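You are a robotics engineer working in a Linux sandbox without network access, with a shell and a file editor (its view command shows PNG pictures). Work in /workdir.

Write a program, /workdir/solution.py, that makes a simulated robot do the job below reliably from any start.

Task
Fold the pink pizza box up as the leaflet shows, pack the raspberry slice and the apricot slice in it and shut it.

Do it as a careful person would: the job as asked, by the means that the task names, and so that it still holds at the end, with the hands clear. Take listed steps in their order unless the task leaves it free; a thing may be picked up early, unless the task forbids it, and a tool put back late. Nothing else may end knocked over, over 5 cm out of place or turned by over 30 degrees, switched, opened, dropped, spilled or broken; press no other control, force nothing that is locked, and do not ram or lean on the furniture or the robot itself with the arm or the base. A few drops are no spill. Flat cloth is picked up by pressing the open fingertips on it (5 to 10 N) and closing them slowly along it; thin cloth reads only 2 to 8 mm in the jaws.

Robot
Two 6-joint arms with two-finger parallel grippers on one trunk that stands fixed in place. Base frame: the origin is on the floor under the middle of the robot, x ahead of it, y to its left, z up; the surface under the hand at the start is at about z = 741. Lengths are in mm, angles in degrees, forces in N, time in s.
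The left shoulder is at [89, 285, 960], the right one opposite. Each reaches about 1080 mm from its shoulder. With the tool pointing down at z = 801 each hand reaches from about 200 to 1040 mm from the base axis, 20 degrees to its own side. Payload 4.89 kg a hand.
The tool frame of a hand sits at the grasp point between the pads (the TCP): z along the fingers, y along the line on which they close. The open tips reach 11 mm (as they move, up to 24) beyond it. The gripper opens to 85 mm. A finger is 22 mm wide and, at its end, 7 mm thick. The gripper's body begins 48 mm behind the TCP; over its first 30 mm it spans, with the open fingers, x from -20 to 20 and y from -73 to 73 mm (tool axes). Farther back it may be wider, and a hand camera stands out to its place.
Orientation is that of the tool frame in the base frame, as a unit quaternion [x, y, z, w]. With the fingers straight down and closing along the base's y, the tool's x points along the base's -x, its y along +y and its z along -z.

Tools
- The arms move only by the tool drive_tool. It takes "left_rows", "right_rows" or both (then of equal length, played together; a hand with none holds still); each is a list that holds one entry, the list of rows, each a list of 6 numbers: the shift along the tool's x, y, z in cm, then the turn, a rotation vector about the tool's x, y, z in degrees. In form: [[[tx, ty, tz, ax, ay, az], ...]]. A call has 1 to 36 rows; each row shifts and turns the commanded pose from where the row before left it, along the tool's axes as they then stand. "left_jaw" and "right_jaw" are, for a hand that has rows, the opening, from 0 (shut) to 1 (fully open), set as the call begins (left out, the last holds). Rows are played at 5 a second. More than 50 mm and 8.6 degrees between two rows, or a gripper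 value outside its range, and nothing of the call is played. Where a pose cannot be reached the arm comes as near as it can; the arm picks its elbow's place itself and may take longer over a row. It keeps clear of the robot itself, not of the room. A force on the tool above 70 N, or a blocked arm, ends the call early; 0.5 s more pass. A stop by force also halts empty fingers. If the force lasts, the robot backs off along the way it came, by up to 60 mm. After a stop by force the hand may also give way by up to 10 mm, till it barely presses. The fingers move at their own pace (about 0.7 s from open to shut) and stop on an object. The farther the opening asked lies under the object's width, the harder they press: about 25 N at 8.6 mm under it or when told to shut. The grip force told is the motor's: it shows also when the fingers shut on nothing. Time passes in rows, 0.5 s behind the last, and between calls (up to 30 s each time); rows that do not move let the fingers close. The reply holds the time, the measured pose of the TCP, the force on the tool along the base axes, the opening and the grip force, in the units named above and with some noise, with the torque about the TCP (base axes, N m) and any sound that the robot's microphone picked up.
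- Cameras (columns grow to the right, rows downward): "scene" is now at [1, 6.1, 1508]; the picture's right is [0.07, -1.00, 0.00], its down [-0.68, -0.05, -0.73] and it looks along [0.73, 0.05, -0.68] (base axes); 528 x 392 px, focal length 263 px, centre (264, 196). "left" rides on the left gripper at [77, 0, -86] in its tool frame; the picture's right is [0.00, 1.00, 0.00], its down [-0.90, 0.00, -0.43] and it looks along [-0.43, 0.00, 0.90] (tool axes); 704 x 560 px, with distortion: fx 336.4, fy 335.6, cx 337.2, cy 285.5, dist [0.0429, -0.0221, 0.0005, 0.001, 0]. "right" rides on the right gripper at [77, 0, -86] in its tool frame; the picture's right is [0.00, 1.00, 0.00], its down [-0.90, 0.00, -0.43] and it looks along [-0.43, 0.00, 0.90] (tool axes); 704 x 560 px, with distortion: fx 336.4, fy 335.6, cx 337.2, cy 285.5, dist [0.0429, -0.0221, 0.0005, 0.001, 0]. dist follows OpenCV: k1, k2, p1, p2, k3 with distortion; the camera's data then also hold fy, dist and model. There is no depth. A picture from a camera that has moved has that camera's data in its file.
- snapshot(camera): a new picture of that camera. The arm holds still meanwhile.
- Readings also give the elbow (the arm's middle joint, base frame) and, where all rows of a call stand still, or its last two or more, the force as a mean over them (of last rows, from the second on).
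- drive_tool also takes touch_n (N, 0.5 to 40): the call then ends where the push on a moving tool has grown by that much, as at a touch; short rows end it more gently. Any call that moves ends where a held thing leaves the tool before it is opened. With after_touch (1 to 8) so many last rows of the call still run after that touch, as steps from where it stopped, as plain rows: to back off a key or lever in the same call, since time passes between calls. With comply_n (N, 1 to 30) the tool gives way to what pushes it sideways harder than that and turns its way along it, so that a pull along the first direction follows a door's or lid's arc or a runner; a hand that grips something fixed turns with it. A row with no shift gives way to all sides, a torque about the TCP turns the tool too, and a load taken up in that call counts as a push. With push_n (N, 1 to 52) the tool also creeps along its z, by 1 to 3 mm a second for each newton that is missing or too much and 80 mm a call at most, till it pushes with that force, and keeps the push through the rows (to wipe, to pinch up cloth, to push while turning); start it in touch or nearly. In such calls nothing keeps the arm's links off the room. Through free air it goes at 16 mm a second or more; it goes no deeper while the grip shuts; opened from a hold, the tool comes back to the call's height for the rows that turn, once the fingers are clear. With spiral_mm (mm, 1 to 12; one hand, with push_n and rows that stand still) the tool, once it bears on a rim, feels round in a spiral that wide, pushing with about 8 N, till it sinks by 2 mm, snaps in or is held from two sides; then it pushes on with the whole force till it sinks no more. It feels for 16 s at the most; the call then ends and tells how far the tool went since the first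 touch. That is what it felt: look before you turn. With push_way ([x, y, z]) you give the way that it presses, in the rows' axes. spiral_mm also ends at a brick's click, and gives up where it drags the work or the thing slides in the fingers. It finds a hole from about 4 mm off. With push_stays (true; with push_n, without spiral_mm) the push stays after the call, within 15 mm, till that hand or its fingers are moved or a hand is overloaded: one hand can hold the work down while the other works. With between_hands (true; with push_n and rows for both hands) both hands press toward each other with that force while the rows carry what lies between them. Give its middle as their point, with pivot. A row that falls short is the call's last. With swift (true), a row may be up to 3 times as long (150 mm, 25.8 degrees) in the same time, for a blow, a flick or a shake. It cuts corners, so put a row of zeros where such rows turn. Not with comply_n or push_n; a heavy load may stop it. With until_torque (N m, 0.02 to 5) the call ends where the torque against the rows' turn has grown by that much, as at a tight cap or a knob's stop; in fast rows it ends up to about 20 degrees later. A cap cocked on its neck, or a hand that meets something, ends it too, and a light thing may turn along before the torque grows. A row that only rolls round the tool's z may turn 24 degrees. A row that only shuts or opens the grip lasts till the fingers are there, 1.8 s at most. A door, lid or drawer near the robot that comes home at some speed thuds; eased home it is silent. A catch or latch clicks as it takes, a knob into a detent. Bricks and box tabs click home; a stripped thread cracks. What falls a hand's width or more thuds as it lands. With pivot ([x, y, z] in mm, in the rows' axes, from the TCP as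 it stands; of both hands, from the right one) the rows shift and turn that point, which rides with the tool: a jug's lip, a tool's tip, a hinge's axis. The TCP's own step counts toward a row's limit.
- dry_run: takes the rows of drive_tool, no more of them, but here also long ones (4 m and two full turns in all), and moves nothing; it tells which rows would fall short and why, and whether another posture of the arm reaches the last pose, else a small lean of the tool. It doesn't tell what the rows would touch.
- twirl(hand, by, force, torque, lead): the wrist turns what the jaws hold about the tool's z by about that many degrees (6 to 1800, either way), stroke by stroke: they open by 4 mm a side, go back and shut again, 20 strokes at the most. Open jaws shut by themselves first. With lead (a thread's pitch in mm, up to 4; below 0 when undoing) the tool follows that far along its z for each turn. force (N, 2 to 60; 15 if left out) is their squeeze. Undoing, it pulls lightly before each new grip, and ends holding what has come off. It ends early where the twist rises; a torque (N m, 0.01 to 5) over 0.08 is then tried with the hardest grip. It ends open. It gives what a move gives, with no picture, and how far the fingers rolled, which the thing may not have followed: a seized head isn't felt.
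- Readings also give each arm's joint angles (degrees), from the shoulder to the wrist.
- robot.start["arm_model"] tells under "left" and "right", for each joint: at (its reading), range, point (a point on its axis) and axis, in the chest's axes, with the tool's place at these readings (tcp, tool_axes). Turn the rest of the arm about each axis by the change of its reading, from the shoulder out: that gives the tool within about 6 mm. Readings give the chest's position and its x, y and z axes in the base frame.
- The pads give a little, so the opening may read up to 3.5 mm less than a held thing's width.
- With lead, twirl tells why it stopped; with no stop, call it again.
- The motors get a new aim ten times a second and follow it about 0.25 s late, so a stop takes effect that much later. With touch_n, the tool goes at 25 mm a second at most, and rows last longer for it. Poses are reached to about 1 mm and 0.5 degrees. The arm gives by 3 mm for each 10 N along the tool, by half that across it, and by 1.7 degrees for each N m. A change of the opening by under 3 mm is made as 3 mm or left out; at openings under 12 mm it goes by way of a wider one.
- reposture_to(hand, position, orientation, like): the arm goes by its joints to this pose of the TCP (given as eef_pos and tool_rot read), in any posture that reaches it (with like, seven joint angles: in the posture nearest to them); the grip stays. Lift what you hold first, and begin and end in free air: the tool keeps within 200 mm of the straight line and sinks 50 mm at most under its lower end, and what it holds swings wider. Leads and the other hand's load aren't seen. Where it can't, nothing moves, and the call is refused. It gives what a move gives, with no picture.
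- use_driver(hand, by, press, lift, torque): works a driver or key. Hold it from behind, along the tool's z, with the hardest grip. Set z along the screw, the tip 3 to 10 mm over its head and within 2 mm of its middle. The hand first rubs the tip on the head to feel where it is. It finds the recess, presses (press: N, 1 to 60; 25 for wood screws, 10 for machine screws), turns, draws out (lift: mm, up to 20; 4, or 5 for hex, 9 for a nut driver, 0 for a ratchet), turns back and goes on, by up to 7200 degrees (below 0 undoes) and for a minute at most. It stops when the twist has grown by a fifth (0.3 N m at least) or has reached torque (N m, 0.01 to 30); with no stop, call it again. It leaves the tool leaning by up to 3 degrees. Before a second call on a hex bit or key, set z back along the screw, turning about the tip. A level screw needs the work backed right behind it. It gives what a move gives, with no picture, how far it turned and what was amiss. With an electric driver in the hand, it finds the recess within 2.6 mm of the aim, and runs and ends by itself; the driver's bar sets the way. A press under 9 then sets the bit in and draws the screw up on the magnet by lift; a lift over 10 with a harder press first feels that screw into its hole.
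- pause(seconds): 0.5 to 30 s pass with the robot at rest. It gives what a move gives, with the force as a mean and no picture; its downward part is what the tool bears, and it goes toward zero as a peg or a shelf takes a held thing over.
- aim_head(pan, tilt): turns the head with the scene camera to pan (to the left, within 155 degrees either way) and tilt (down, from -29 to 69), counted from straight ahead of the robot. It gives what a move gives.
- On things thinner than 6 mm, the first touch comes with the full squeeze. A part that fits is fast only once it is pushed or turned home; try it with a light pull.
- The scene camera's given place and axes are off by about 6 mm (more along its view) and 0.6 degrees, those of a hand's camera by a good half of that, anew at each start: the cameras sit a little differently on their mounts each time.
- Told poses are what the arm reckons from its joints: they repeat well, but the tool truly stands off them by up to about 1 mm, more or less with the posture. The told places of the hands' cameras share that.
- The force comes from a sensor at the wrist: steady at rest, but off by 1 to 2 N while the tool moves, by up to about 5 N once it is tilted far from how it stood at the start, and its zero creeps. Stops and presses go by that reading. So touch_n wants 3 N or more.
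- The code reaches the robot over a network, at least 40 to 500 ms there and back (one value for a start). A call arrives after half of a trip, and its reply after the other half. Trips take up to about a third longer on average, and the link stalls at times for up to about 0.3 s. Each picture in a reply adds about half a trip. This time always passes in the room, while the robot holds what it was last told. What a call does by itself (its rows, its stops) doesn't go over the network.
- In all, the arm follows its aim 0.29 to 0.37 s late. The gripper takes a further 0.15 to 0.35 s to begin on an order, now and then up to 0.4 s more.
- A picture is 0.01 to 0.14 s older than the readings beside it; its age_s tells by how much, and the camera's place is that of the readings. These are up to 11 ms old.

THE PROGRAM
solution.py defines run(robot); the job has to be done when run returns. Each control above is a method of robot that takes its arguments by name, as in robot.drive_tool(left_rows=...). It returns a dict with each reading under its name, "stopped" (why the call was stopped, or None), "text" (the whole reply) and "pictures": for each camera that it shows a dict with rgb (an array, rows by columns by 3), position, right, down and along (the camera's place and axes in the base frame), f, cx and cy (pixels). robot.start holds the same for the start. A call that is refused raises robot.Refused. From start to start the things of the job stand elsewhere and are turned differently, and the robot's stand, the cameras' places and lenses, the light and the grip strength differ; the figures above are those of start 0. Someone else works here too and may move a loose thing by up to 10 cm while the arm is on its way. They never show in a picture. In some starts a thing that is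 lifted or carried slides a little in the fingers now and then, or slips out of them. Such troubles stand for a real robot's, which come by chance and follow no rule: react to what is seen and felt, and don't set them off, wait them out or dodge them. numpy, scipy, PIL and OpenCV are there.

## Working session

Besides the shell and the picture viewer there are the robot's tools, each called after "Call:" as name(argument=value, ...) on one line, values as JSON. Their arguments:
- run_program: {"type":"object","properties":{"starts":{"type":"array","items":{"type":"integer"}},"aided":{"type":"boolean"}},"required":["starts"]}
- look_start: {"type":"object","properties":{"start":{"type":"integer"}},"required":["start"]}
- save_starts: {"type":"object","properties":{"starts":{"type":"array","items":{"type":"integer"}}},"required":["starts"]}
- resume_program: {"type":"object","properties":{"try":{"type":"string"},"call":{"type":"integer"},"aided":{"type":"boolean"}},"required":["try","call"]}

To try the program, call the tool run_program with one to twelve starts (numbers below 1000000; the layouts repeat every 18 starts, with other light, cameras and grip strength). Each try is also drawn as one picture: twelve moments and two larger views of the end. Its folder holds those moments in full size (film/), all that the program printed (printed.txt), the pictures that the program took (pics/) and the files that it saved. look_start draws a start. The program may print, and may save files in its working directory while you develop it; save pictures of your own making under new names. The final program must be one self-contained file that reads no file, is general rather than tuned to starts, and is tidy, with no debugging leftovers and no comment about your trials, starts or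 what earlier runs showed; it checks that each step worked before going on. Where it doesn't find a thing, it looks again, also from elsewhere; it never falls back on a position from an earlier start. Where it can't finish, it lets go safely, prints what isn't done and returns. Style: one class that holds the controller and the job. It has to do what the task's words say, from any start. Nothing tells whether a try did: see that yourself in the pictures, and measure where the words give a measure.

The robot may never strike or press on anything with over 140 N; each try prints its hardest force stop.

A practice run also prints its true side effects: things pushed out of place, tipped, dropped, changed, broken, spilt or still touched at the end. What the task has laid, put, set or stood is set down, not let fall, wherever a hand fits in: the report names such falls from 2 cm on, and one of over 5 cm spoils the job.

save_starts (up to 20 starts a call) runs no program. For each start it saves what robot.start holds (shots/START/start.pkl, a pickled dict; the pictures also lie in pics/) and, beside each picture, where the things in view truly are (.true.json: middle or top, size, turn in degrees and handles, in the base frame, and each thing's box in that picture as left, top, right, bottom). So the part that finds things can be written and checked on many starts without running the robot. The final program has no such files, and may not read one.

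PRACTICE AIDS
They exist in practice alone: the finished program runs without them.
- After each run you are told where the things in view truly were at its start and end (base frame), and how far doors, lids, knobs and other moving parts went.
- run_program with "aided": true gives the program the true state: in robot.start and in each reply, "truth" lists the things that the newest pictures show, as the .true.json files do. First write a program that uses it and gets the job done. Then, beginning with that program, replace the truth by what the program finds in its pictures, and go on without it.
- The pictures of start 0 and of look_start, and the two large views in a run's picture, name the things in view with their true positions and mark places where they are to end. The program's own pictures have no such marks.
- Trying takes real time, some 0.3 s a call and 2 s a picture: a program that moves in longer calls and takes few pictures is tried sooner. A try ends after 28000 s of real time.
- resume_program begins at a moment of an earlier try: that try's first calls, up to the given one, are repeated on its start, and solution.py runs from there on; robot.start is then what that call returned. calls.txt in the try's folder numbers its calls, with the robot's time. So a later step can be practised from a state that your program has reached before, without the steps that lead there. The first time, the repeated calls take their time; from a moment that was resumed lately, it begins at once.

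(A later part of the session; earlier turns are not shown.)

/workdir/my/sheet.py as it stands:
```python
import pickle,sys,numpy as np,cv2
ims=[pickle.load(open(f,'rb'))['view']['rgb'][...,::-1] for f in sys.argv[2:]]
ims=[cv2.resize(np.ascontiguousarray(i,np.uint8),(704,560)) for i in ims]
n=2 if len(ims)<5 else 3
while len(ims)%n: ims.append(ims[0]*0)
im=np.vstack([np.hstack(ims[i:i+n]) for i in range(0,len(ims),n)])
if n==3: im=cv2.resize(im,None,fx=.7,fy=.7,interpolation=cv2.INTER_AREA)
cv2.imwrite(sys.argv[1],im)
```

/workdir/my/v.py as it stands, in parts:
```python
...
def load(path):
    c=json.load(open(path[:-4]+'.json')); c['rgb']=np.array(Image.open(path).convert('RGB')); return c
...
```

Call:
run_program(starts=[30,36,38,40,43,46,47,49,50,51,52,53], aided=true)

```text
start 30: the program ran to its end; ended at 739 s after 356 calls; force stops 0; side effects: none; picture: runs/044_start30/film.png
truly, at the start (base frame, mm): pink pizza box middle [803.0, 207.0, 744.0], turned 11.0 degrees; raspberry slice middle [852.0, 20.0, 763.0], turned 144.0 degrees; pink pizza box inside top [803.0, 209.0, 745.0], turned 11.0 degrees; apricot slice middle [867.0, -117.0, 763.0], turned 14.0 degrees; pink pizza box left back ear middle [687.0, 274.0, 744.0], turned to 0.0 degrees (shut 90.0, open 0.0); pink pizza box left lid wing middle [680.0, 361.0, 744.0], turned to 0.0 degrees (shut 90.0, open 0.0); pink pizza box left side middle [704.0, 188.0, 744.0], turned to 0.0 degrees (shut 90.0, open 0.0); pink pizza box left front ear middle [722.0, 100.0, 744.0], turned to -0.0 degrees (shut 90.0, open 0.0); pink pizza box lid middle [770.0, 376.0, 744.0], turned to 0.0 degrees (shut 90.0, open 0.0); pink pizza box back wall middle [786.0, 294.0, 744.0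], turned to -0.0 degrees (shut 90.0, open 0.0); pastry board middle [859.0, -73.0, 748.0], turned -79.0 degrees; pink pizza box lid flap middle [755.0, 454.0, 744.0], turned to 0.0 degrees (shut 90.0, open 0.0); pink pizza box inner wall middle [829.0, 76.0, 744.0], turned to 0.0 degrees (shut 90.0, open 0.0)
truly, at the end (base frame, mm): pink pizza box middle [729.0, 218.0, 744.0], turned 10.0 degrees; pink pizza box left back ear middle [659.0, 272.0, 764.0], turned to 89.2 degrees (shut 90.0, open 0.0)
truly, parts that move: pink pizza box left back ear turns from 90 (shut) to 0 (open) degrees: 0 at the start, -78.9 to 150.2 on the way, 89.2 at the end; pink pizza box left lid wing turns from 90 (shut) to 0 (open) degrees: 0 at the start, 0 to 160.9 on the way, 88.5 at the end; pink pizza box left side turns from 90 (shut) to 0 (open) degrees: 0 at the start, 0 to 160.9 on the way, 88.9 at the end; pink pizza box left front ear turns from 90 (shut) to 0 (open) degrees: -0 at the start, -78.9 to 169.4 on the way, 89.5 at the end; pink pizza box lid turns from 90 (shut) to 0 (open) degrees: 0 at the start, -1.6 to 93.1 on the way, 93.1 at the end; pink pizza box back wall turns from 90 (shut) to 0 (open) degrees: -0 at the start, -0.3 to 90.7 on the way, 86.7 at the end; pink pizza box lid flap turns from 90 (shut) to 0 (open) degrees: 0 at the start, 0 to 100.7 on the way, 86 at the end; pink pizza box inner wall turns from 90 (shut) to 0 (open) degrees: 0 at the start, 0 to 109.7 on the way, 91 at the end

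start 36: the program ran to its end; ended at 795 s after 348 calls; force stops 0; side effects: none; picture: runs/044_start36/film.png
truly, at the start (base frame, mm): pink pizza box middle [827.0, 199.0, 747.0], turned 23.0 degrees; raspberry slice middle [767.0, -8.0, 766.0], turned -32.0 degrees; pink pizza box inside top [826.0, 200.0, 749.0], turned 23.0 degrees; apricot slice middle [845.0, -131.0, 766.0], turned 10.0 degrees; pink pizza box left lid wing middle [674.0, 324.0, 747.0], turned to 0.0 degrees (shut 90.0, open 0.0); pink pizza box lid flap middle [728.0, 430.0, 747.0], turned to 0.0 degrees (shut 90.0, open 0.0); pink pizza box lid middle [759.0, 357.0, 747.0], turned to 0.0 degrees (shut 90.0, open 0.0); pink pizza box left back ear middle [700.0, 240.0, 747.0], turned to 0.0 degrees (shut 90.0, open 0.0); pink pizza box back wall middle [792.0, 280.0, 747.0], turned to -0.0 degrees (shut 90.0, open 0.0); pink pizza box right lid wing middle [843.0, 395.0, 747.0], turned to 0.0 degrees (shut 90.0, open 0.0); pink pizza box right back ear middle [885.0, 319.0, 747.0], turned to 0.0 degrees (shut 90.0, open 0.0); pastry board middle [840.0, -87.0, 752.0], turned -83.0 degrees; pink pizza box left side middle [734.0, 159.0, 747.0], turned to 0.0 degrees (shut 90.0, open 0.0); pink pizza box right side middle [920.0, 238.0, 747.0], turned to 0.0 degrees (shut 90.0, open 0.0); pink pizza box left front ear middle [769.0, 76.0, 747.0], turned to -0.0 degrees (shut 90.0, open 0.0); pink pizza box front wall middle [862.0, 117.0, 747.0], turned to -0.0 degrees (shut 90.0, open 0.0)
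truly, at the end (base frame, mm): pink pizza box middle [721.0, 224.0, 747.0], turned 4.0 degrees; pink pizza box left back ear middle [656.0, 286.0, 767.0], turned to 89.3 degrees (shut 90.0, open 0.0)
truly, parts that move: pink pizza box left lid wing turns from 90 (shut) to 0 (open) degrees: 0 at the start, 0 to 162.3 on the way, 89.9 at the end; pink pizza box lid flap turns from 90 (shut) to 0 (open) degrees: 0 at the start, 0 to 105.4 on the way, 86.2 at the end; pink pizza box lid turns from 90 (shut) to 0 (open) degrees: 0 at the start, -1.7 to 92.9 on the way, 92.9 at the end; pink pizza box left back ear turns from 90 (shut) to 0 (open) degrees: 0 at the start, -78.7 to 147.4 on the way, 89.3 at the end; pink pizza box back wall turns from 90 (shut) to 0 (open) degrees: -0 at the start, -0.3 to 90.7 on the way, 86.7 at the end; pink pizza box right lid wing turns from 90 (shut) to 0 (open) degrees: 0 at the start, 0 to 161.9 on the way, 90 at the end; pink pizza box right back ear turns from 90 (shut) to 0 (open) degrees: 0 at the start, -77.2 to 149.7 on the way, 89.3 at the end; pink pizza box left side turns from 90 (shut) to 0 (open) degrees: 0 at the start, 0 to 160.6 on the way, 88.9 at the end

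start 38: the program ran to its end; ended at 762 s after 335 calls; force stops 0; side effects: none; picture: runs/044_start38/film.png
truly, at the start (base frame, mm): pink pizza box middle [826.0, 133.0, 744.0], turned -17.0 degrees; raspberry slice middle [915.0, -62.0, 763.0], turned 135.0 degrees; pink pizza box inside top [826.0, 135.0, 745.0], turned -17.0 degrees; apricot slice middle [859.0, -180.0, 763.0], turned 12.0 degrees; pink pizza box left back ear middle [754.0, 246.0, 744.0], turned to 0.0 degrees (shut 90.0, open 0.0); pink pizza box left side middle [729.0, 162.0, 744.0], turned to 0.0 degrees (shut 90.0, open 0.0); pink pizza box left lid wing middle [788.0, 327.0, 744.0], turned to 0.0 degrees (shut 90.0, open 0.0); pastry board middle [852.0, -136.0, 748.0], turned -81.0 degrees; pink pizza box left front ear middle [703.0, 76.0, 744.0], turned to -0.0 degrees (shut 90.0, open 0.0); pink pizza box back wall middle [851.0, 218.0, 744.0], turned to -0.0 degrees (shut 90.0, open 0.0); pink pizza box inner wall middle [787.0, 5.0, 744.0], turned to 0.0 degrees (shut 90.0, open 0.0); pink pizza box lid middle [875.0, 298.0, 744.0], turned to 0.0 degrees (shut 90.0, open 0.0); pink pizza box wall top middle [794.0, 26.0, 744.0], turned to 0.0 degrees (shut 90.0, open 0.0)
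truly, at the end (base frame, mm): pink pizza box middle [775.0, 177.0, 744.0], turned -15.0 degrees
truly, parts that move: pink pizza box left back ear turns from 90 (shut) to 0 (open) degrees: 0 at the start, -78.7 to 150 on the way, 89.3 at the end; pink pizza box left side turns from 90 (shut) to 0 (open) degrees: 0 at the start, 0 to 160.7 on the way, 88.9 at the end; pink pizza box left lid wing turns from 90 (shut) to 0 (open) degrees: 0 at the start, 0 to 160.7 on the way, 86.9 at the end; pink pizza box left front ear turns from 90 (shut) to 0 (open) degrees: -0 at the start, -78.7 to 167.4 on the way, 89.5 at the end; pink pizza box back wall turns from 90 (shut) to 0 (open) degrees: -0 at the start, -0.4 to 90.7 on the way, 86.7 at the end; pink pizza box inner wall turns from 90 (shut) to 0 (open) degrees: 0 at the start, 0 to 109 on the way, 93.3 at the end; pink pizza box lid turns from 90 (shut) to 0 (open) degrees: 0 at the start, -1.3 to 93 on the way, 93 at the end; pink pizza box wall top turns from 90 (shut) to 0 (open) degrees: 0 at the start, 0 to 98.4 on the way, 85.7 at the end

start 40: the program ran to its end; ended at 778 s after 361 calls; force stops 0; side effects: none; picture: runs/044_start40/film.png
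truly, at the start (base frame, mm): pink pizza box middle [806.0, 16.0, 736.0], turned -1.0 degrees; raspberry slice middle [703.0, -180.0, 753.0], turned -18.0 degrees; pink pizza box inside top [806.0, 17.0, 737.0], turned -1.0 degrees; apricot slice middle [757.0, -311.0, 755.0], turned -17.0 degrees; pastry board middle [773.0, -269.0, 740.0], turned -110.0 degrees; pink pizza box left back ear middle [708.0, 106.0, 736.0], turned to 0.0 degrees (shut 90.0, open 0.0); pink pizza box left side middle [705.0, 18.0, 736.0], turned to 0.0 degrees (shut 90.0, open 0.0); pink pizza box left lid wing middle [719.0, 193.0, 736.0], turned to 0.0 degrees (shut 90.0, open 0.0); pink pizza box left front ear middle [703.0, -72.0, 736.0], turned to -0.0 degrees (shut 90.0, open 0.0); pink pizza box inner wall middle [803.0, -118.0, 736.0], turned to 0.0 degrees (shut 90.0, open 0.0); pink pizza box back wall middle [809.0, 104.0, 736.0], turned to -0.0 degrees (shut 90.0, open 0.0); pink pizza box wall top middle [804.0, -96.0, 736.0], turned to 0.0 degrees (shut 90.0, open 0.0); pink pizza box lid middle [811.0, 188.0, 736.0], turned to 0.0 degrees (shut 90.0, open 0.0); pink pizza box front wall middle [804.0, -73.0, 736.0], turned to -0.0 degrees (shut 90.0, open 0.0); pink pizza box lid flap middle [813.0, 267.0, 736.0], turned to 0.0 degrees (shut 90.0, open 0.0)
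truly, at the end (base frame, mm): pink pizza box middle [764.0, 127.0, 736.0], turned -6.0 degrees
truly, parts that move: pink pizza box left back ear turns from 90 (shut) to 0 (open) degrees: 0 at the start, -78.9 to 149.9 on the way, 89.3 at the end; pink pizza box left side turns from 90 (shut) to 0 (open) degrees: 0 at the start, 0 to 160.9 on the way, 88.9 at the end; pink pizza box left lid wing turns from 90 (shut) to 0 (open) degrees: 0 at the start, 0 to 162.9 on the way, 89.1 at the end; pink pizza box left front ear turns from 90 (shut) to 0 (open) degrees: -0 at the start, -78.9 to 170 on the way, 89.5 at the end; pink pizza box inner wall turns from 90 (shut) to 0 (open) degrees: 0 at the start, 0 to 109.1 on the way, 90.9 at the end; pink pizza box back wall turns from 90 (shut) to 0 (open) degrees: -0 at the start, -0.3 to 90.7 on the way, 86.7 at the end; pink pizza box wall top turns from 90 (shut) to 0 (open) degrees: 0 at the start, 0 to 98.7 on the way, 88 at the end; pink pizza box lid turns from 90 (shut) to 0 (open) degrees: 0 at the start, -1.4 to 93 on the way, 93 at the end

start 43: the program ran to its end; ended at 622 s after 300 calls; force stops 1, the hardest at 73 N; side effects: raspberry slice was let fall 2 cm into its place; picture: runs/044_start43/film.png
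truly, at the start (base frame, mm): pink pizza box middle [823.0, 117.0, 735.0], turned -6.0 degrees; raspberry slice middle [828.0, -67.0, 754.0], turned 61.0 degrees; pink pizza box inside top [823.0, 119.0, 736.0], turned -6.0 degrees; apricot slice middle [786.0, -211.0, 754.0], turned -3.0 degrees; pink pizza box left back ear middle [732.0, 216.0, 735.0], turned to 0.0 degrees (shut 90.0, open 0.0); pink pizza box left side middle [722.0, 129.0, 735.0], turned to 0.0 degrees (shut 90.0, open 0.0); pink pizza box left lid wing middle [751.0, 301.0, 735.0], turned to 0.0 degrees (shut 90.0, open 0.0); pastry board middle [791.0, -166.0, 739.0], turned -96.0 degrees; pink pizza box left front ear middle [713.0, 39.0, 735.0], turned to 0.0 degrees (shut 90.0, open 0.0); pink pizza box back wall middle [833.0, 206.0, 735.0], turned to -0.0 degrees (shut 90.0, open 0.0); pink pizza box lid middle [842.0, 289.0, 735.0], turned to -0.0 degrees (shut 90.0, open 0.0); pink pizza box lid flap middle [851.0, 367.0, 735.0], turned to 0.0 degrees (shut 90.0, open 0.0); pink pizza box front wall middle [813.0, 29.0, 735.0], turned to -0.0 degrees (shut 90.0, open 0.0); pink pizza box wall top middle [810.0, 6.0, 735.0], turned to 0.0 degrees (shut 90.0, open 0.0); pink pizza box inner wall middle [808.0, -16.0, 735.0], turned to 0.0 degrees (shut 90.0, open 0.0)
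truly, at the end (base frame, mm): pink pizza box middle [791.0, 307.0, 735.0], turned -11.0 degrees; raspberry slice middle [771.0, 209.0, 742.0], turned -8.0 degrees; pink pizza box inside top [791.0, 309.0, 736.0], turned -11.0 degrees; apricot slice middle [786.0, -211.0, 754.0], turned -3.0 degrees; pink pizza box left lid wing middle [741.0, 456.0, 815.0], turned to 89.8 degrees (shut 90.0, open 0.0); pink pizza box lid flap middle [826.0, 494.0, 864.0], turned to 43.8 degrees (shut 90.0, open 0.0)
truly, parts that move: pink pizza box left back ear turns from 90 (shut) to 0 (open) degrees: 0 at the start, -78.9 to 150.1 on the way, 83.6 at the end; pink pizza box left side turns from 90 (shut) to 0 (open) degrees: 0 at the start, 0 to 160.9 on the way, 89.1 at the end; pink pizza box left lid wing turns from 90 (shut) to 0 (open) degrees: 0 at the start, 0 to 162.9 on the way, 89.8 at the end; pink pizza box left front ear turns from 90 (shut) to 0 (open) degrees: 0 at the start, -78.9 to 169 on the way, 89.5 at the end; pink pizza box back wall turns from 90 (shut) to 0 (open) degrees: -0 at the start, -0.3 to 90.7 on the way, 36.2 at the end; pink pizza box lid turns from 90 (shut) to 0 (open) degrees: -0 at the start, -1.4 to 29.1 on the way, 9.2 at the end; pink pizza box lid flap turns from 90 (shut) to 0 (open) degrees: 0 at the start, 0 to 88.5 on the way, 43.8 at the end; pink pizza box front wall turns from 90 (shut) to 0 (open) degrees: -0 at the start, -0.1 to 90.6 on the way, 89.2 at the end

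start 46: the program ran to its end; ended at 837 s after 347 calls; force stops 0; side effects: none; picture: runs/044_start46/film.png
truly, at the start (base frame, mm): pink pizza box middle [793.0, 178.0, 743.0], turned -5.0 degrees; raspberry slice middle [731.0, -42.0, 759.0], turned -64.0 degrees; pink pizza box inside top [793.0, 180.0, 744.0], turned -5.0 degrees; apricot slice middle [824.0, -151.0, 762.0], turned -1.0 degrees; pink pizza box left back ear middle [700.0, 274.0, 743.0], turned to 0.0 degrees (shut 90.0, open 0.0); pink pizza box left lid wing middle [717.0, 360.0, 743.0], turned to 0.0 degrees (shut 90.0, open 0.0); pink pizza box left side middle [692.0, 186.0, 743.0], turned to 0.0 degrees (shut 90.0, open 0.0); pink pizza box left front ear middle [685.0, 97.0, 743.0], turned to -0.0 degrees (shut 90.0, open 0.0); pink pizza box back wall middle [801.0, 266.0, 743.0], turned to -0.0 degrees (shut 90.0, open 0.0); pink pizza box lid middle [808.0, 349.0, 743.0], turned to 0.0 degrees (shut 90.0, open 0.0); pink pizza box lid flap middle [814.0, 428.0, 743.0], turned to 0.0 degrees (shut 90.0, open 0.0)
truly, at the end (base frame, mm): pink pizza box middle [741.0, 218.0, 743.0], turned -6.0 degrees; pink pizza box left back ear middle [688.0, 289.0, 763.0], turned to 89.3 degrees (shut 90.0, open 0.0)
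truly, parts that move: pink pizza box left back ear turns from 90 (shut) to 0 (open) degrees: 0 at the start, -78.6 to 149.1 on the way, 89.3 at the end; pink pizza box left lid wing turns from 90 (shut) to 0 (open) degrees: 0 at the start, 0 to 161.1 on the way, 86.9 at the end; pink pizza box left side turns from 90 (shut) to 0 (open) degrees: 0 at the start, 0 to 160.7 on the way, 88.9 at the end; pink pizza box left front ear turns from 90 (shut) to 0 (open) degrees: -0 at the start, -78.7 to 167.8 on the way, 89.5 at the end; pink pizza box back wall turns from 90 (shut) to 0 (open) degrees: -0 at the start, -0.3 to 90.7 on the way, 86.7 at the end; pink pizza box lid turns from 90 (shut) to 0 (open) degrees: 0 at the start, -1.5 to 93 on the way, 93 at the end; pink pizza box lid flap turns from 90 (shut) to 0 (open) degrees: 0 at the start, 0 to 104.2 on the way, 86.1 at the end; pink pizza box right back ear turns from 90 (shut) to 0 (open) degrees: 0 at the start, -76 to 151.5 on the way, 89.3 at the end

start 47: the program ran to its end; ended at 712 s after 348 calls; force stops 0; side effects: none; picture: runs/044_start47/film.png
truly, at the start (base frame, mm): pink pizza box middle [849.0, 92.0, 745.0], turned 21.0 degrees; raspberry slice middle [778.0, -136.0, 764.0], turned -155.0 degrees; pink pizza box inside top [848.0, 93.0, 746.0], turned 21.0 degrees; apricot slice middle [866.0, -227.0, 764.0], turned 9.0 degrees; pink pizza box left lid wing middle [701.0, 223.0, 745.0], turned to 0.0 degrees (shut 90.0, open 0.0); pink pizza box lid flap middle [760.0, 327.0, 745.0], turned to 0.0 degrees (shut 90.0, open 0.0); pink pizza box lid middle [788.0, 253.0, 745.0], turned to 0.0 degrees (shut 90.0, open 0.0); pink pizza box left back ear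 middle [723.0, 139.0, 745.0], turned to 0.0 degrees (shut 90.0, open 0.0); pink pizza box back wall middle [817.0, 175.0, 745.0], turned to -0.0 degrees (shut 90.0, open 0.0); pink pizza box right lid wing middle [873.0, 288.0, 745.0], turned to 0.0 degrees (shut 90.0, open 0.0); pink pizza box left side middle [754.0, 56.0, 745.0], turned to 0.0 degrees (shut 90.0, open 0.0); pink pizza box right back ear middle [912.0, 210.0, 745.0], turned to 0.0 degrees (shut 90.0, open 0.0); pink pizza box left front ear middle [786.0, -28.0, 745.0], turned to -0.0 degrees (shut 90.0, open 0.0); pink pizza box right side middle [943.0, 127.0, 745.0], turned to 0.0 degrees (shut 90.0, open 0.0); pink pizza box front wall middle [880.0, 9.0, 745.0], turned to -0.0 degrees (shut 90.0, open 0.0); pink pizza box wall top middle [888.0, -13.0, 745.0], turned to 0.0 degrees (shut 90.0, open 0.0)
truly, at the end (base frame, mm): pink pizza box middle [781.0, 133.0, 745.0], turned 5.0 degrees
truly, parts that move: pink pizza box left lid wing turns from 90 (shut) to 0 (open) degrees: 0 at the start, 0 to 160.9 on the way, 88.7 at the end; pink pizza box lid flap turns from 90 (shut) to 0 (open) degrees: 0 at the start, 0 to 104.2 on the way, 86.1 at the end; pink pizza box lid turns from 90 (shut) to 0 (open) degrees: 0 at the start, -1.3 to 93 on the way, 93 at the end; pink pizza box left back ear turns from 90 (shut) to 0 (open) degrees: 0 at the start, -78.5 to 151.9 on the way, 89.3 at the end; pink pizza box back wall turns from 90 (shut) to 0 (open) degrees: -0 at the start, -0.4 to 90.7 on the way, 86.7 at the end; pink pizza box right lid wing turns from 90 (shut) to 0 (open) degrees: 0 at the start, 0 to 162.5 on the way, 89.3 at the end; pink pizza box left side turns from 90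 (shut) to 0 (open) degrees: 0 at the start, 0 to 160.6 on the way, 88.9 at the end; pink pizza box right back ear turns from 90 (shut) to 0 (open) degrees: 0 at the start, -76.4 to 151.8 on the way, 89.3 at the end

start 49: the program ran to its end; ended at 753 s after 340 calls; force stops 0; side effects: none; picture: runs/044_start49/film.png
truly, at the start (base frame, mm): pink pizza box middle [796.0, 208.0, 747.0], turned 8.0 degrees; raspberry slice middle [833.0, 3.0, 766.0], turned -2.0 degrees; pink pizza box inside top [796.0, 210.0, 748.0], turned 8.0 degrees; apricot slice middle [903.0, -135.0, 766.0], turned 0.0 degrees; pink pizza box left back ear middle [684.0, 283.0, 747.0], turned to 0.0 degrees (shut 90.0, open 0.0); pink pizza box left lid wing middle [682.0, 370.0, 747.0], turned to 0.0 degrees (shut 90.0, open 0.0); pink pizza box left side middle [696.0, 195.0, 747.0], turned to 0.0 degrees (shut 90.0, open 0.0); pastry board middle [905.0, -90.0, 751.0], turned -93.0 degrees; pink pizza box back wall middle [784.0, 296.0, 747.0], turned to -0.0 degrees (shut 90.0, open 0.0); pink pizza box left front ear middle [708.0, 106.0, 747.0], turned to -0.0 degrees (shut 90.0, open 0.0); pink pizza box lid middle [773.0, 379.0, 747.0], turned to 0.0 degrees (shut 90.0, open 0.0); pink pizza box inner wall middle [813.0, 75.0, 747.0], turned to 0.0 degrees (shut 90.0, open 0.0); pink pizza box wall top middle [810.0, 98.0, 747.0], turned to 0.0 degrees (shut 90.0, open 0.0); pink pizza box lid flap middle [763.0, 458.0, 747.0], turned to 0.0 degrees (shut 90.0, open 0.0); pink pizza box front wall middle [807.0, 120.0, 747.0], turned to -0.0 degrees (shut 90.0, open 0.0); pink pizza box right back ear middle [884.0, 309.0, 747.0], turned to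 0.0 degrees (shut 90.0, open 0.0)
truly, at the end (base frame, mm): pink pizza box middle [747.0, 207.0, 747.0], turned 3.0 degrees
truly, parts that move: pink pizza box left back ear turns from 90 (shut) to 0 (open) degrees: 0 at the start, -78.9 to 148.4 on the way, 89.3 at the end; pink pizza box left lid wing turns from 90 (shut) to 0 (open) degrees: 0 at the start, 0 to 161 on the way, 89.1 at the end; pink pizza box left side turns from 90 (shut) to 0 (open) degrees: 0 at the start, 0 to 160.7 on the way, 88.9 at the end; pink pizza box back wall turns from 90 (shut) to 0 (open) degrees: -0 at the start, -0.3 to 90.7 on the way, 86.7 at the end; pink pizza box left front ear turns from 90 (shut) to 0 (open) degrees: -0 at the start, -78.9 to 170.4 on the way, 89.5 at the end; pink pizza box lid turns from 90 (shut) to 0 (open) degrees: 0 at the start, -1.5 to 93 on the way, 93 at the end; pink pizza box inner wall turns from 90 (shut) to 0 (open) degrees: 0 at the start, 0 to 109.4 on the way, 91.8 at the end; pink pizza box wall top turns from 90 (shut) to 0 (open) degrees: 0 at the start, 0 to 98.5 on the way, 87.2 at the end

start 50: the program ran to its end; ended at 813 s after 378 calls; force stops 0; side effects: none; picture: runs/044_start50/film.png
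truly, at the start (base frame, mm): pink pizza box middle [808.0, 7.0, 746.0], turned -7.0 degrees; raspberry slice middle [708.0, -200.0, 765.0], turned 22.0 degrees; pink pizza box inside top [808.0, 9.0, 748.0], turned -7.0 degrees; apricot slice middle [748.0, -323.0, 765.0], turned -10.0 degrees; pastry board middle [758.0, -280.0, 751.0], turned -103.0 degrees; pink pizza box left back ear middle [719.0, 106.0, 746.0], turned to 0.0 degrees (shut 90.0, open 0.0); pink pizza box left lid wing middle [738.0, 191.0, 746.0], turned to 0.0 degrees (shut 90.0, open 0.0); pink pizza box left side middle [708.0, 19.0, 746.0], turned to 0.0 degrees (shut 90.0, open 0.0); pink pizza box left front ear middle [697.0, -70.0, 746.0], turned to -0.0 degrees (shut 90.0, open 0.0); pink pizza box inner wall middle [792.0, -126.0, 746.0], turned to 0.0 degrees (shut 90.0, open 0.0); pink pizza box wall top middle [795.0, -104.0, 746.0], turned to 0.0 degrees (shut 90.0, open 0.0); pink pizza box back wall middle [819.0, 95.0, 746.0], turned to -0.0 degrees (shut 90.0, open 0.0); pink pizza box lid middle [829.0, 178.0, 746.0], turned to 0.0 degrees (shut 90.0, open 0.0); pink pizza box front wall middle [798.0, -81.0, 746.0], turned to -0.0 degrees (shut 90.0, open 0.0); pink pizza box lid flap middle [838.0, 257.0, 746.0], turned to 0.0 degrees (shut 90.0, open 0.0)
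truly, at the end (base frame, mm): 
truly, parts that move: pink pizza box left back ear turns from 90 (shut) to 0 (open) degrees: 0 at the start, -78.9 to 150.3 on the way, 89.3 at the end; pink pizza box left lid wing turns from 90 (shut) to 0 (open) degrees: 0 at the start, 0 to 160.9 on the way, 88.7 at the end; pink pizza box left side turns from 90 (shut) to 0 (open) degrees: 0 at the start, 0 to 160.8 on the way, 88.9 at the end; pink pizza box left front ear turns from 90 (shut) to 0 (open) degrees: -0 at the start, -78.9 to 169.8 on the way, 89.5 at the end; pink pizza box inner wall turns from 90 (shut) to 0 (open) degrees: 0 at the start, 0 to 109.9 on the way, 93.3 at the end; pink pizza box wall top turns from 90 (shut) to 0 (open) degrees: 0 at the start, 0 to 98.7 on the way, 85.7 at the end; pink pizza box back wall turns from 90 (shut) to 0 (open) degrees: -0 at the start, -0.3 to 90.7 on the way, 86.7 at the end; pink pizza box lid turns from 90 (shut) to 0 (open) degrees: 0 at the start, -1.4 to 92.9 on the way, 92.9 at the end

start 51: the program ran to its end; ended at 760 s after 379 calls; force stops 0; side effects: none; picture: runs/044_start51/film.png
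truly, at the start (base frame, mm): pink pizza box middle [821.0, 192.0, 741.0], turned -6.0 degrees; raspberry slice middle [761.0, 6.0, 760.0], turned 115.0 degrees; pink pizza box inside top [822.0, 193.0, 743.0], turned -6.0 degrees; apricot slice middle [790.0, -137.0, 760.0], turned -3.0 degrees; pastry board middle [794.0, -92.0, 746.0], turned -96.0 degrees; pink pizza box left side middle [721.0, 202.0, 741.0], turned to 0.0 degrees (shut 90.0, open 0.0); pink pizza box left back ear middle [730.0, 289.0, 741.0], turned to 0.0 degrees (shut 90.0, open 0.0); pink pizza box left front ear middle [712.0, 112.0, 741.0], turned to -0.0 degrees (shut 90.0, open 0.0); pink pizza box left lid wing middle [747.0, 375.0, 741.0], turned to 0.0 degrees (shut 90.0, open 0.0); pink pizza box inner wall middle [808.0, 58.0, 741.0], turned to 0.0 degrees (shut 90.0, open 0.0); pink pizza box wall top middle [811.0, 81.0, 741.0], turned to 0.0 degrees (shut 90.0, open 0.0)
truly, at the end (base frame, mm): pink pizza box middle [703.0, 237.0, 741.0], turned -15.0 degrees; pink pizza box left back ear middle [663.0, 316.0, 761.0], turned to 89.3 degrees (shut 90.0, open 0.0); pink pizza box left lid wing middle [630.0, 262.0, 766.0], turned to 88.2 degrees (shut 90.0, open 0.0); pink pizza box left side middle [624.0, 259.0, 761.0], turned to 88.9 degrees (shut 90.0, open 0.0)
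truly, parts that move: pink pizza box left side turns from 90 (shut) to 0 (open) degrees: 0 at the start, 0 to 160.8 on the way, 88.9 at the end; pink pizza box left back ear turns from 90 (shut) to 0 (open) degrees: 0 at the start, -78.9 to 151.2 on the way, 89.3 at the end; pink pizza box left front ear turns from 90 (shut) to 0 (open) degrees: -0 at the start, -78.9 to 169.3 on the way, 89.5 at the end; pink pizza box left lid wing turns from 90 (shut) to 0 (open) degrees: 0 at the start, 0 to 160.3 on the way, 88.2 at the end; pink pizza box inner wall turns from 90 (shut) to 0 (open) degrees: 0 at the start, 0 to 109.9 on the way, 95 at the end; pink pizza box wall top turns from 90 (shut) to 0 (open) degrees: 0 at the start, 0 to 98.5 on the way, 84 at the end; pink pizza box back wall turns from 90 (shut) to 0 (open) degrees: -0 at the start, -0.4 to 90.7 on the way, 86.7 at the end; pink pizza box lid turns from 90 (shut) to 0 (open) degrees: 0 at the start, -1.4 to 92.9 on the way, 92.9 at the end

start 52: the program ran to its end; ended at 215 s after 106 calls; force stops 0; side effects: none; picture: runs/044_start52/film.png
truly, at the start (base frame, mm): pink pizza box middle [755.0, 424.0, 743.0], turned 6.0 degrees; raspberry slice middle [829.0, 229.0, 762.0], turned -64.0 degrees; pink pizza box inside top [755.0, 426.0, 745.0], turned 6.0 degrees; apricot slice middle [791.0, 96.0, 762.0], turned 9.0 degrees; pastry board middle [786.0, 141.0, 748.0], turned -84.0 degrees; pink pizza box left back ear middle [645.0, 501.0, 743.0], turned to 0.0 degrees (shut 90.0, open 0.0); pink pizza box left side middle [654.0, 413.0, 743.0], turned to 0.0 degrees (shut 90.0, open 0.0); pink pizza box left lid wing middle [645.0, 588.0, 743.0], turned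 to 0.0 degrees (shut 90.0, open 0.0); pink pizza box left front ear middle [664.0, 324.0, 743.0], turned to -0.0 degrees (shut 90.0, open 0.0); pink pizza box inner wall middle [769.0, 291.0, 743.0], turned to 0.0 degrees (shut 90.0, open 0.0)
truly, at the end (base frame, mm): pink pizza box middle [651.0, 411.0, 743.0], turned 11.0 degrees; raspberry slice middle [829.0, 229.0, 762.0], turned -64.0 degrees; pink pizza box inside top [651.0, 412.0, 745.0], turned 11.0 degrees; apricot slice middle [791.0, 96.0, 762.0], turned 9.0 degrees; pink pizza box left lid wing middle [528.0, 565.0, 743.0], turned to 0.0 degrees (shut 90.0, open 0.0); pink pizza box left back ear middle [578.0, 467.0, 765.0], turned to 79.7 degrees (shut 90.0, open 0.0); pink pizza box lid middle [618.0, 580.0, 743.0], turned to -0.0 degrees (shut 90.0, open 0.0); pink pizza box left side middle [569.0, 395.0, 763.0], turned to 84.9 degrees (shut 90.0, open 0.0); pink pizza box lid flap middle [603.0, 657.0, 743.0], turned to 0.0 degrees (shut 90.0, open 0.0); pink pizza box back wall middle [634.0, 498.0, 743.0], turned to -0.0 degrees (shut 90.0, open 0.0); pink pizza box right back ear middle [697.0, 491.0, 764.0], turned to 79.4 degrees (shut 90.0, open 0.0); pink pizza box left front ear middle [570.0, 309.0, 761.0], turned to -40.3 degrees (shut 90.0, open 0.0); pink pizza box right lid wing middle [707.0, 600.0, 743.0], turned to 0.0 degrees (shut 90.0, open 0.0); pink pizza box right side middle [732.0, 426.0, 763.0], turned to 87.5 degrees (shut 90.0, open 0.0); pink pizza box front wall middle [668.0, 323.0, 743.0], turned to 0.0 degrees (shut 90.0, open 0.0)
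truly, parts that move: pink pizza box left back ear turns from 90 (shut) to 0 (open) degrees: 0 at the start, -78.9 to 152 on the way, 79.7 at the end; pink pizza box left side turns from 90 (shut) to 0 (open) degrees: 0 at the start, 0 to 160.9 on the way, 84.9 at the end; pink pizza box left lid wing turns from 90 (shut) to 0 (open) degrees: 0 at the start, 0 to 0 on the way, 0 at the end; pink pizza box left front ear turns from 90 (shut) to 0 (open) degrees: -0 at the start, -78.9 to -0 on the way, -40.3 at the end; pink pizza box inner wall turns from 90 (shut) to 0 (open) degrees: 0 at the start, 0 to 0 on the way, -0 at the end; pink pizza box lid turns from 90 (shut) to 0 (open) degrees: 0 at the start, 0 to 0 on the way, -0 at the end; pink pizza box back wall turns from 90 (shut) to 0 (open) degrees: -0 at the start, -0 to -0 on the way, -0 at the end; pink pizza box lid flap turns from 90 (shut) to 0 (open) degrees: 0 at the start, 0 to 0 on the way, 0 at the end

start 53: the program ran to its end; ended at 769 s after 339 calls; force stops 0; side effects: none; picture: runs/044_start53/film.png
truly, at the start (base frame, mm): pink pizza box middle [752.0, 263.0, 750.0], turned 19.0 degrees; raspberry slice middle [828.0, -128.0, 765.0], turned -173.0 degrees; pink pizza box inside top [751.0, 265.0, 751.0], turned 19.0 degrees; apricot slice middle [823.0, -62.0, 769.0], turned 18.0 degrees; pink pizza box left lid wing middle [607.0, 397.0, 750.0], turned to 0.0 degrees (shut 90.0, open 0.0); pink pizza box left back ear middle [627.0, 312.0, 750.0], turned to 0.0 degrees (shut 90.0, open 0.0); pink pizza box lid middle [694.0, 425.0, 750.0], turned to 0.0 degrees (shut 90.0, open 0.0); pink pizza box left side middle [656.0, 229.0, 750.0], turned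 to 0.0 degrees (shut 90.0, open 0.0); pink pizza box lid flap middle [668.0, 500.0, 750.0], turned to 0.0 degrees (shut 90.0, open 0.0); pink pizza box back wall middle [722.0, 347.0, 750.0], turned to -0.0 degrees (shut 90.0, open 0.0); pink pizza box left front ear middle [686.0, 145.0, 750.0], turned to -0.0 degrees (shut 90.0, open 0.0); pink pizza box right lid wing middle [779.0, 458.0, 750.0], turned to 0.0 degrees (shut 90.0, open 0.0); pink pizza box right back ear middle [817.0, 380.0, 750.0], turned to 0.0 degrees (shut 90.0, open 0.0); pastry board middle [812.0, -18.0, 754.0], turned -75.0 degrees; pink pizza box front wall middle [781.0, 179.0, 750.0], turned to -0.0 degrees (shut 90.0, open 0.0); pink pizza box right side middle [847.0, 297.0, 750.0], turned to 0.0 degrees (shut 90.0, open 0.0)
truly, at the end (base frame, mm): pink pizza box middle [696.0, 251.0, 750.0], turned 3.0 degrees; pink pizza box left back ear middle [633.0, 314.0, 770.0], turned to 89.2 degrees (shut 90.0, open 0.0); pink pizza box back wall middle [692.0, 322.0, 769.0], turned to 86.7 degrees (shut 90.0, open 0.0); pink pizza box left lid wing middle [619.0, 252.0, 775.0], turned to 89.4 degrees (shut 90.0, open 0.0); pink pizza box left side middle [614.0, 247.0, 769.0], turned to 88.9 degrees (shut 90.0, open 0.0)
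truly, parts that move: pink pizza box left lid wing turns from 90 (shut) to 0 (open) degrees: 0 at the start, 0 to 165.5 on the way, 89.4 at the end; pink pizza box left back ear turns from 90 (shut) to 0 (open) degrees: 0 at the start, -78.9 to 150.2 on the way, 89.2 at the end; pink pizza box lid turns from 90 (shut) to 0 (open) degrees: 0 at the start, -1.5 to 93 on the way, 93 at the end; pink pizza box left side turns from 90 (shut) to 0 (open) degrees: 0 at the start, 0 to 161.1 on the way, 88.9 at the end; pink pizza box lid flap turns from 90 (shut) to 0 (open) degrees: 0 at the start, 0 to 101.9 on the way, 86 at the end; pink pizza box back wall turns from 90 (shut) to 0 (open) degrees: -0 at the start, -0.3 to 90.7 on the way, 86.7 at the end; pink pizza box left front ear turns from 90 (shut) to 0 (open) degrees: -0 at the start, -78.9 to 170.6 on the way, 89.5 at the end; pink pizza box right lid wing turns from 90 (shut) to 0 (open) degrees: 0 at the start, 0 to 165.4 on the way, 92 at the end
```

```bash
cd /workdir; python3 my/sm.py 044 | cut -c1-260; sed -n '/== pack/,/FAILED/p' runs/044_start43/log.txt | cut -c1-230; grep -B6 FAILED runs/044_start52/log.txt | cut -c1-230; grep -h goal runs/044_start52/log.txt runs/040_start16/log.txt;  grep -E "LOST|HARD|TIGHT" runs/044*/log.txt | cut -c10-130; ls runs/044_start43/v04[7-9]* runs/044_start43/v05*
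```

```text
30:   |pr2 ov6 93/92 |ea4 88/86/79/78/89/86 |sw1 90/90/22 |pi6 se1 90/90/88 |pr3 ov4 89/90/44 |sw1 40/12/89 |ch2 pu2  |ro1 87/93/86/89/90 | share 0.93  OK 726.8
36:   |pr2 ov6 93/92 |ea4 88/86/78/79/90/88 |sw1 90/92/23 |pi3 se1 90/92/85 |pr3 ov4 91/91/43 |sw1 41/10/91 |ch2 pu2  |ro1 87/93/86/91/91 | share 0.9  OK 781.8
38:   |pr2 ov4 90/89 |ea4 87/84/79/80/89/88 |sw1 90/90/22 |pi4 se1 90/90/86 |pr3 ov3 86/90/45 |sw1 42/11/86 |ch2 pu2  |ro1 87/93/86/87/90 | share 0.92  OK 748.2
40:   |pr2 ov6 93/92 |ea4 88/86/79/80/90/89 |sw1 90/92/23 |pi3 se1 91/92/88 |pr3 ov4 91/91/45 |sw1 42/11/89 |ch2 pu2  |ro1 87/93/86/89/91 | share 0.8  OK 765.1
43:   |pr2 ov6 93/92 |ea4 88/85/79/78/89/88 |sw1 90/92/23 |pi4 se1 90/92/86 |pr3 ov4 90/90/44 |sw1 41/11/90 |ch1  | share 0.9  FAILED the right arm was held up (stopped in row 8 (right hand): the force on the tool passed its ['pack:1100', 'put:1077', 'move:
46:   |pr2 ov4 91/90 |ea4 86/84/80/81/90/89 |sw1 90/90/22 |pi6 se1 90/90/85 |pr3 ov2 86/86/45 |sw1 42/12/86 |ch3 pu2  |ro1 87/93/86/86/86 | share 0.9  OK 822.1
47:   |pr2 ov6 92/92 |ea4 86/85/80/80/89/86 |sw1 90/90/22 |pi3 se1 90/90/87 |pr3 ov4 89/90/45 |sw1 42/11/89 |ch2 pu2  |ro1 87/93/86/89/90 | share 0.9  OK 700.1
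49:   |pr2 ov6 93/92 |ea4 89/84/78/79/90/87 |sw1 90/92/22 |pi5 se1 90/91/87 |pr3 ov4 90/90/44 |sw1 41/11/90 |ch2 pu2  |ro1 87/93/86/90/90 | share 0.9  OK 740.0
50:   |pr2 ov6 93/92 |ea4 88/85/79/79/90/88 |sw1 90/92/23 |pi6 se1 90/92/86 |pr3 ov4 89/91/44 |sw1 42/11/89 |ch3 pu2  |ro1 87/93/86/89/91 | share 0.87  OK 800.4
51:   |pr2 ov6 92/91 |ea4 88/85/80/78/89/88 |sw1 90/91/23 |pi5 se1 90/91/84 |pr3 ov4 89/90/44 |sw1 41/11/89 |ch2 pu2  |ro1 87/93/86/89/89 | share 0.8  OK 748.6
52:   |pr2 ov5 90/92 |ea2 85/88/80/79/-40/-41 | share 0.84  FAILED the box is out of the right arm's reach ['fold_ears:814', 'hold_down:460', 'slant:511']
53:   |pr2 ov5 91/93 |ea4 87/88/79/78/91/89 |sw1 90/92/23 |pi2 se1 91/92/87 |pr3 ov4 93/93/44 |sw1 42/11/89 |ch2 pu2  |ro1 87/93/86/89/93 | share 0.89  OK 755.3
== pack 574.2
582.7 v45 look right 0.98 [-2.4 0.71 -0.1] []  
582.7  slices  
585.3  slices [94.4 -378.3 19.8 -173 -0.8 0.84] [106.5 -229.3 23.2 70.4 10.3 -5.6]  
585.3  choice right 15  
592.5  close 0.94 [1 -0.2 -1.3] [107.5 -229.5 21.8] [71.3 9.3 -3.9]  
596.2  down [-1 0.93 0.6]  
602.5  grip 32.7 33.6 1.1 [-1.2 0.79 0.5]  
606.9  held 0.89 [0.43 -119.5 53.7] [0.1 0.66 0.56] 0.9  
606.9 v49 look right 0.98 [0.45 0.54 0.11] []  
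612  EVENT right stopped in row 8 (right hand): the force on the tool passed  True False  
FAILED the right arm was held up (stopped in row 8 (right hand): the force on the tool passed its ['pack:1100', 'put:1077', 'move:1212', 'move:435']
184.9  ear far back ear [-0.4 -0 0.3]  
188.6 v20 look left 0.94 [-0 0.28 0.05] [90.6 88.3] | fS=87.5 fB=79.4
188.6  gauge 78  
196.2  ear near back ear [1.3 -0.3 0]  
199.9 v21 look left 0.91 [-0 0.07 -0] [86 88.5] | nS=84.9 nB=79.7
199.9  gauge 78  
FAILED the box is out of the right arm's reach ['fold_ears:814', 'hold_down:460', 'slant:511']
29.4  goal [649.8 408.3 741.6 12.1] [[161.6 -50.1 -69.5] 6] | OFF=[0.3 0.71 -0.1]
35.6  goal [649.7 419.9 742.1 18.2] [[153.8 -52.1 -82] 5.4] | OFF=[0.22 -1 -0.2]
478.6  goal [614.1 343.5 741.2 4.7] [[192.8 13.6 7.3] -5.6]  
start36/log.txt:415.7  HARD right [-8.8 -4 28.8] ['fold_front:924', 'pinch_front:909']
start38/log.txt:390.2  HARD right [-6.5 -3.6 29.3] ['fold_front:924', 'pinch_front:909']
start47/log.txt:370.2  HARD right [-9.9 -2 31.5] ['fold_front:924', 'pinch_front:909']
start50/log.txt:655.5  LOST right stopped in row 4 (right hand): the held thing left the tool; the commanded pose is now 
start53/log.txt:394  HARD right [-9.2 -2.9 33.3] ['fold_front:924', 'pinch_front:909']
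runs/044_start43/v047_right.pkl
runs/044_start43/v048_right.pkl
runs/044_start43/v049_right.pkl
runs/044_start43/v050_left.pkl
runs/044_start43/v051_right.pkl
runs/044_start43/v052_left.pkl
runs/044_start43/v053_right.pkl
runs/044_start43/v054_scene.pkl
```

```bash
cd /workdir; python3 - <<'E'
import pickle,numpy as np
for n in('049_right','051_right'):
    d=pickle.load(open(f'runs/044_start43/v{n}.pkl','rb')); print(d['box'].round(1),d['truth']['']['centre'],d['truth']['']['yaw'])
E
python3 my/sheet.py /tmp/s.png runs/044_start43/v049_right.pkl runs/044_start43/v051_right.pkl runs/044_start52/v007_scene.pkl runs/044_start43/v054_scene.pkl; sed -n '/== pack/,/== shut/p' runs/044_start46/log.txt | grep -E "slices \[|close 0.[0-6]" | cut -c1-120; sed -n '/== pack/,/== shut/p' runs/044_start50/log.txt | cut -c1-120 | head -12
```

```text
[765.1 178.3 733.8 -10.9] [766.0, 178.0, 735.0] -11.0
[765.5 178.8 733.8 -10.8] [791.0, 306.0, 735.0] -11.0
639.1  slices [15.4 -262.3 15.4 121.2 7.5 -10.4] [118.1 -361.5 20.6 4.1 0.67 -0.2]  
700.8  slices [-0 26.6 9.9 -180 -1.1 1.7]  
704.3  slices [118.5 -360.9 21 4.2 0.8 -0]  
712.7  close 0.46  
720.9  slices [-0.1 26.4 10.1 -179.9 -1.3 2]  
724.4  slices [120.5 -272.6 23.3 3.3 1.7 -0.2]  
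766.5  slices [-0 -25.6 9.7 179.8 -1.1 0.01] [-0.3 26.4 10.5 -179.9 -1.4 2.1]  
== pack 614.4
623.4 v45 look right 0.99 [-1.2 -0.3 0.03] []  
623.4  slices  
626.4  slices [-15.7 -345.3 18.2 30.7 0.88 -2]  
626.4  choice right 10  
633.6  close 0.95 [-0.2 0.9 3.3] [-15.9 -344.4 21.5] [30.8 1.4 -0.8]  
637.7  down [0.89 0.14 0.2]  
643.8  EVENT right stopped in row 6 (right hand): the held thing left the tool; False False  
644.8  grip 32.7 33.2 0.8 [0.72 -0.1 -0.2]  
649.4  grip 32 32.3 0.6 [0.44 -0.2 0.5]  
653.6  grip 31.2 32.3 1.4 [0.62 -0.1 0.5]  
655.5  EVENT right stopped in row 4 (right hand): the held thing left the tool; True False  
```

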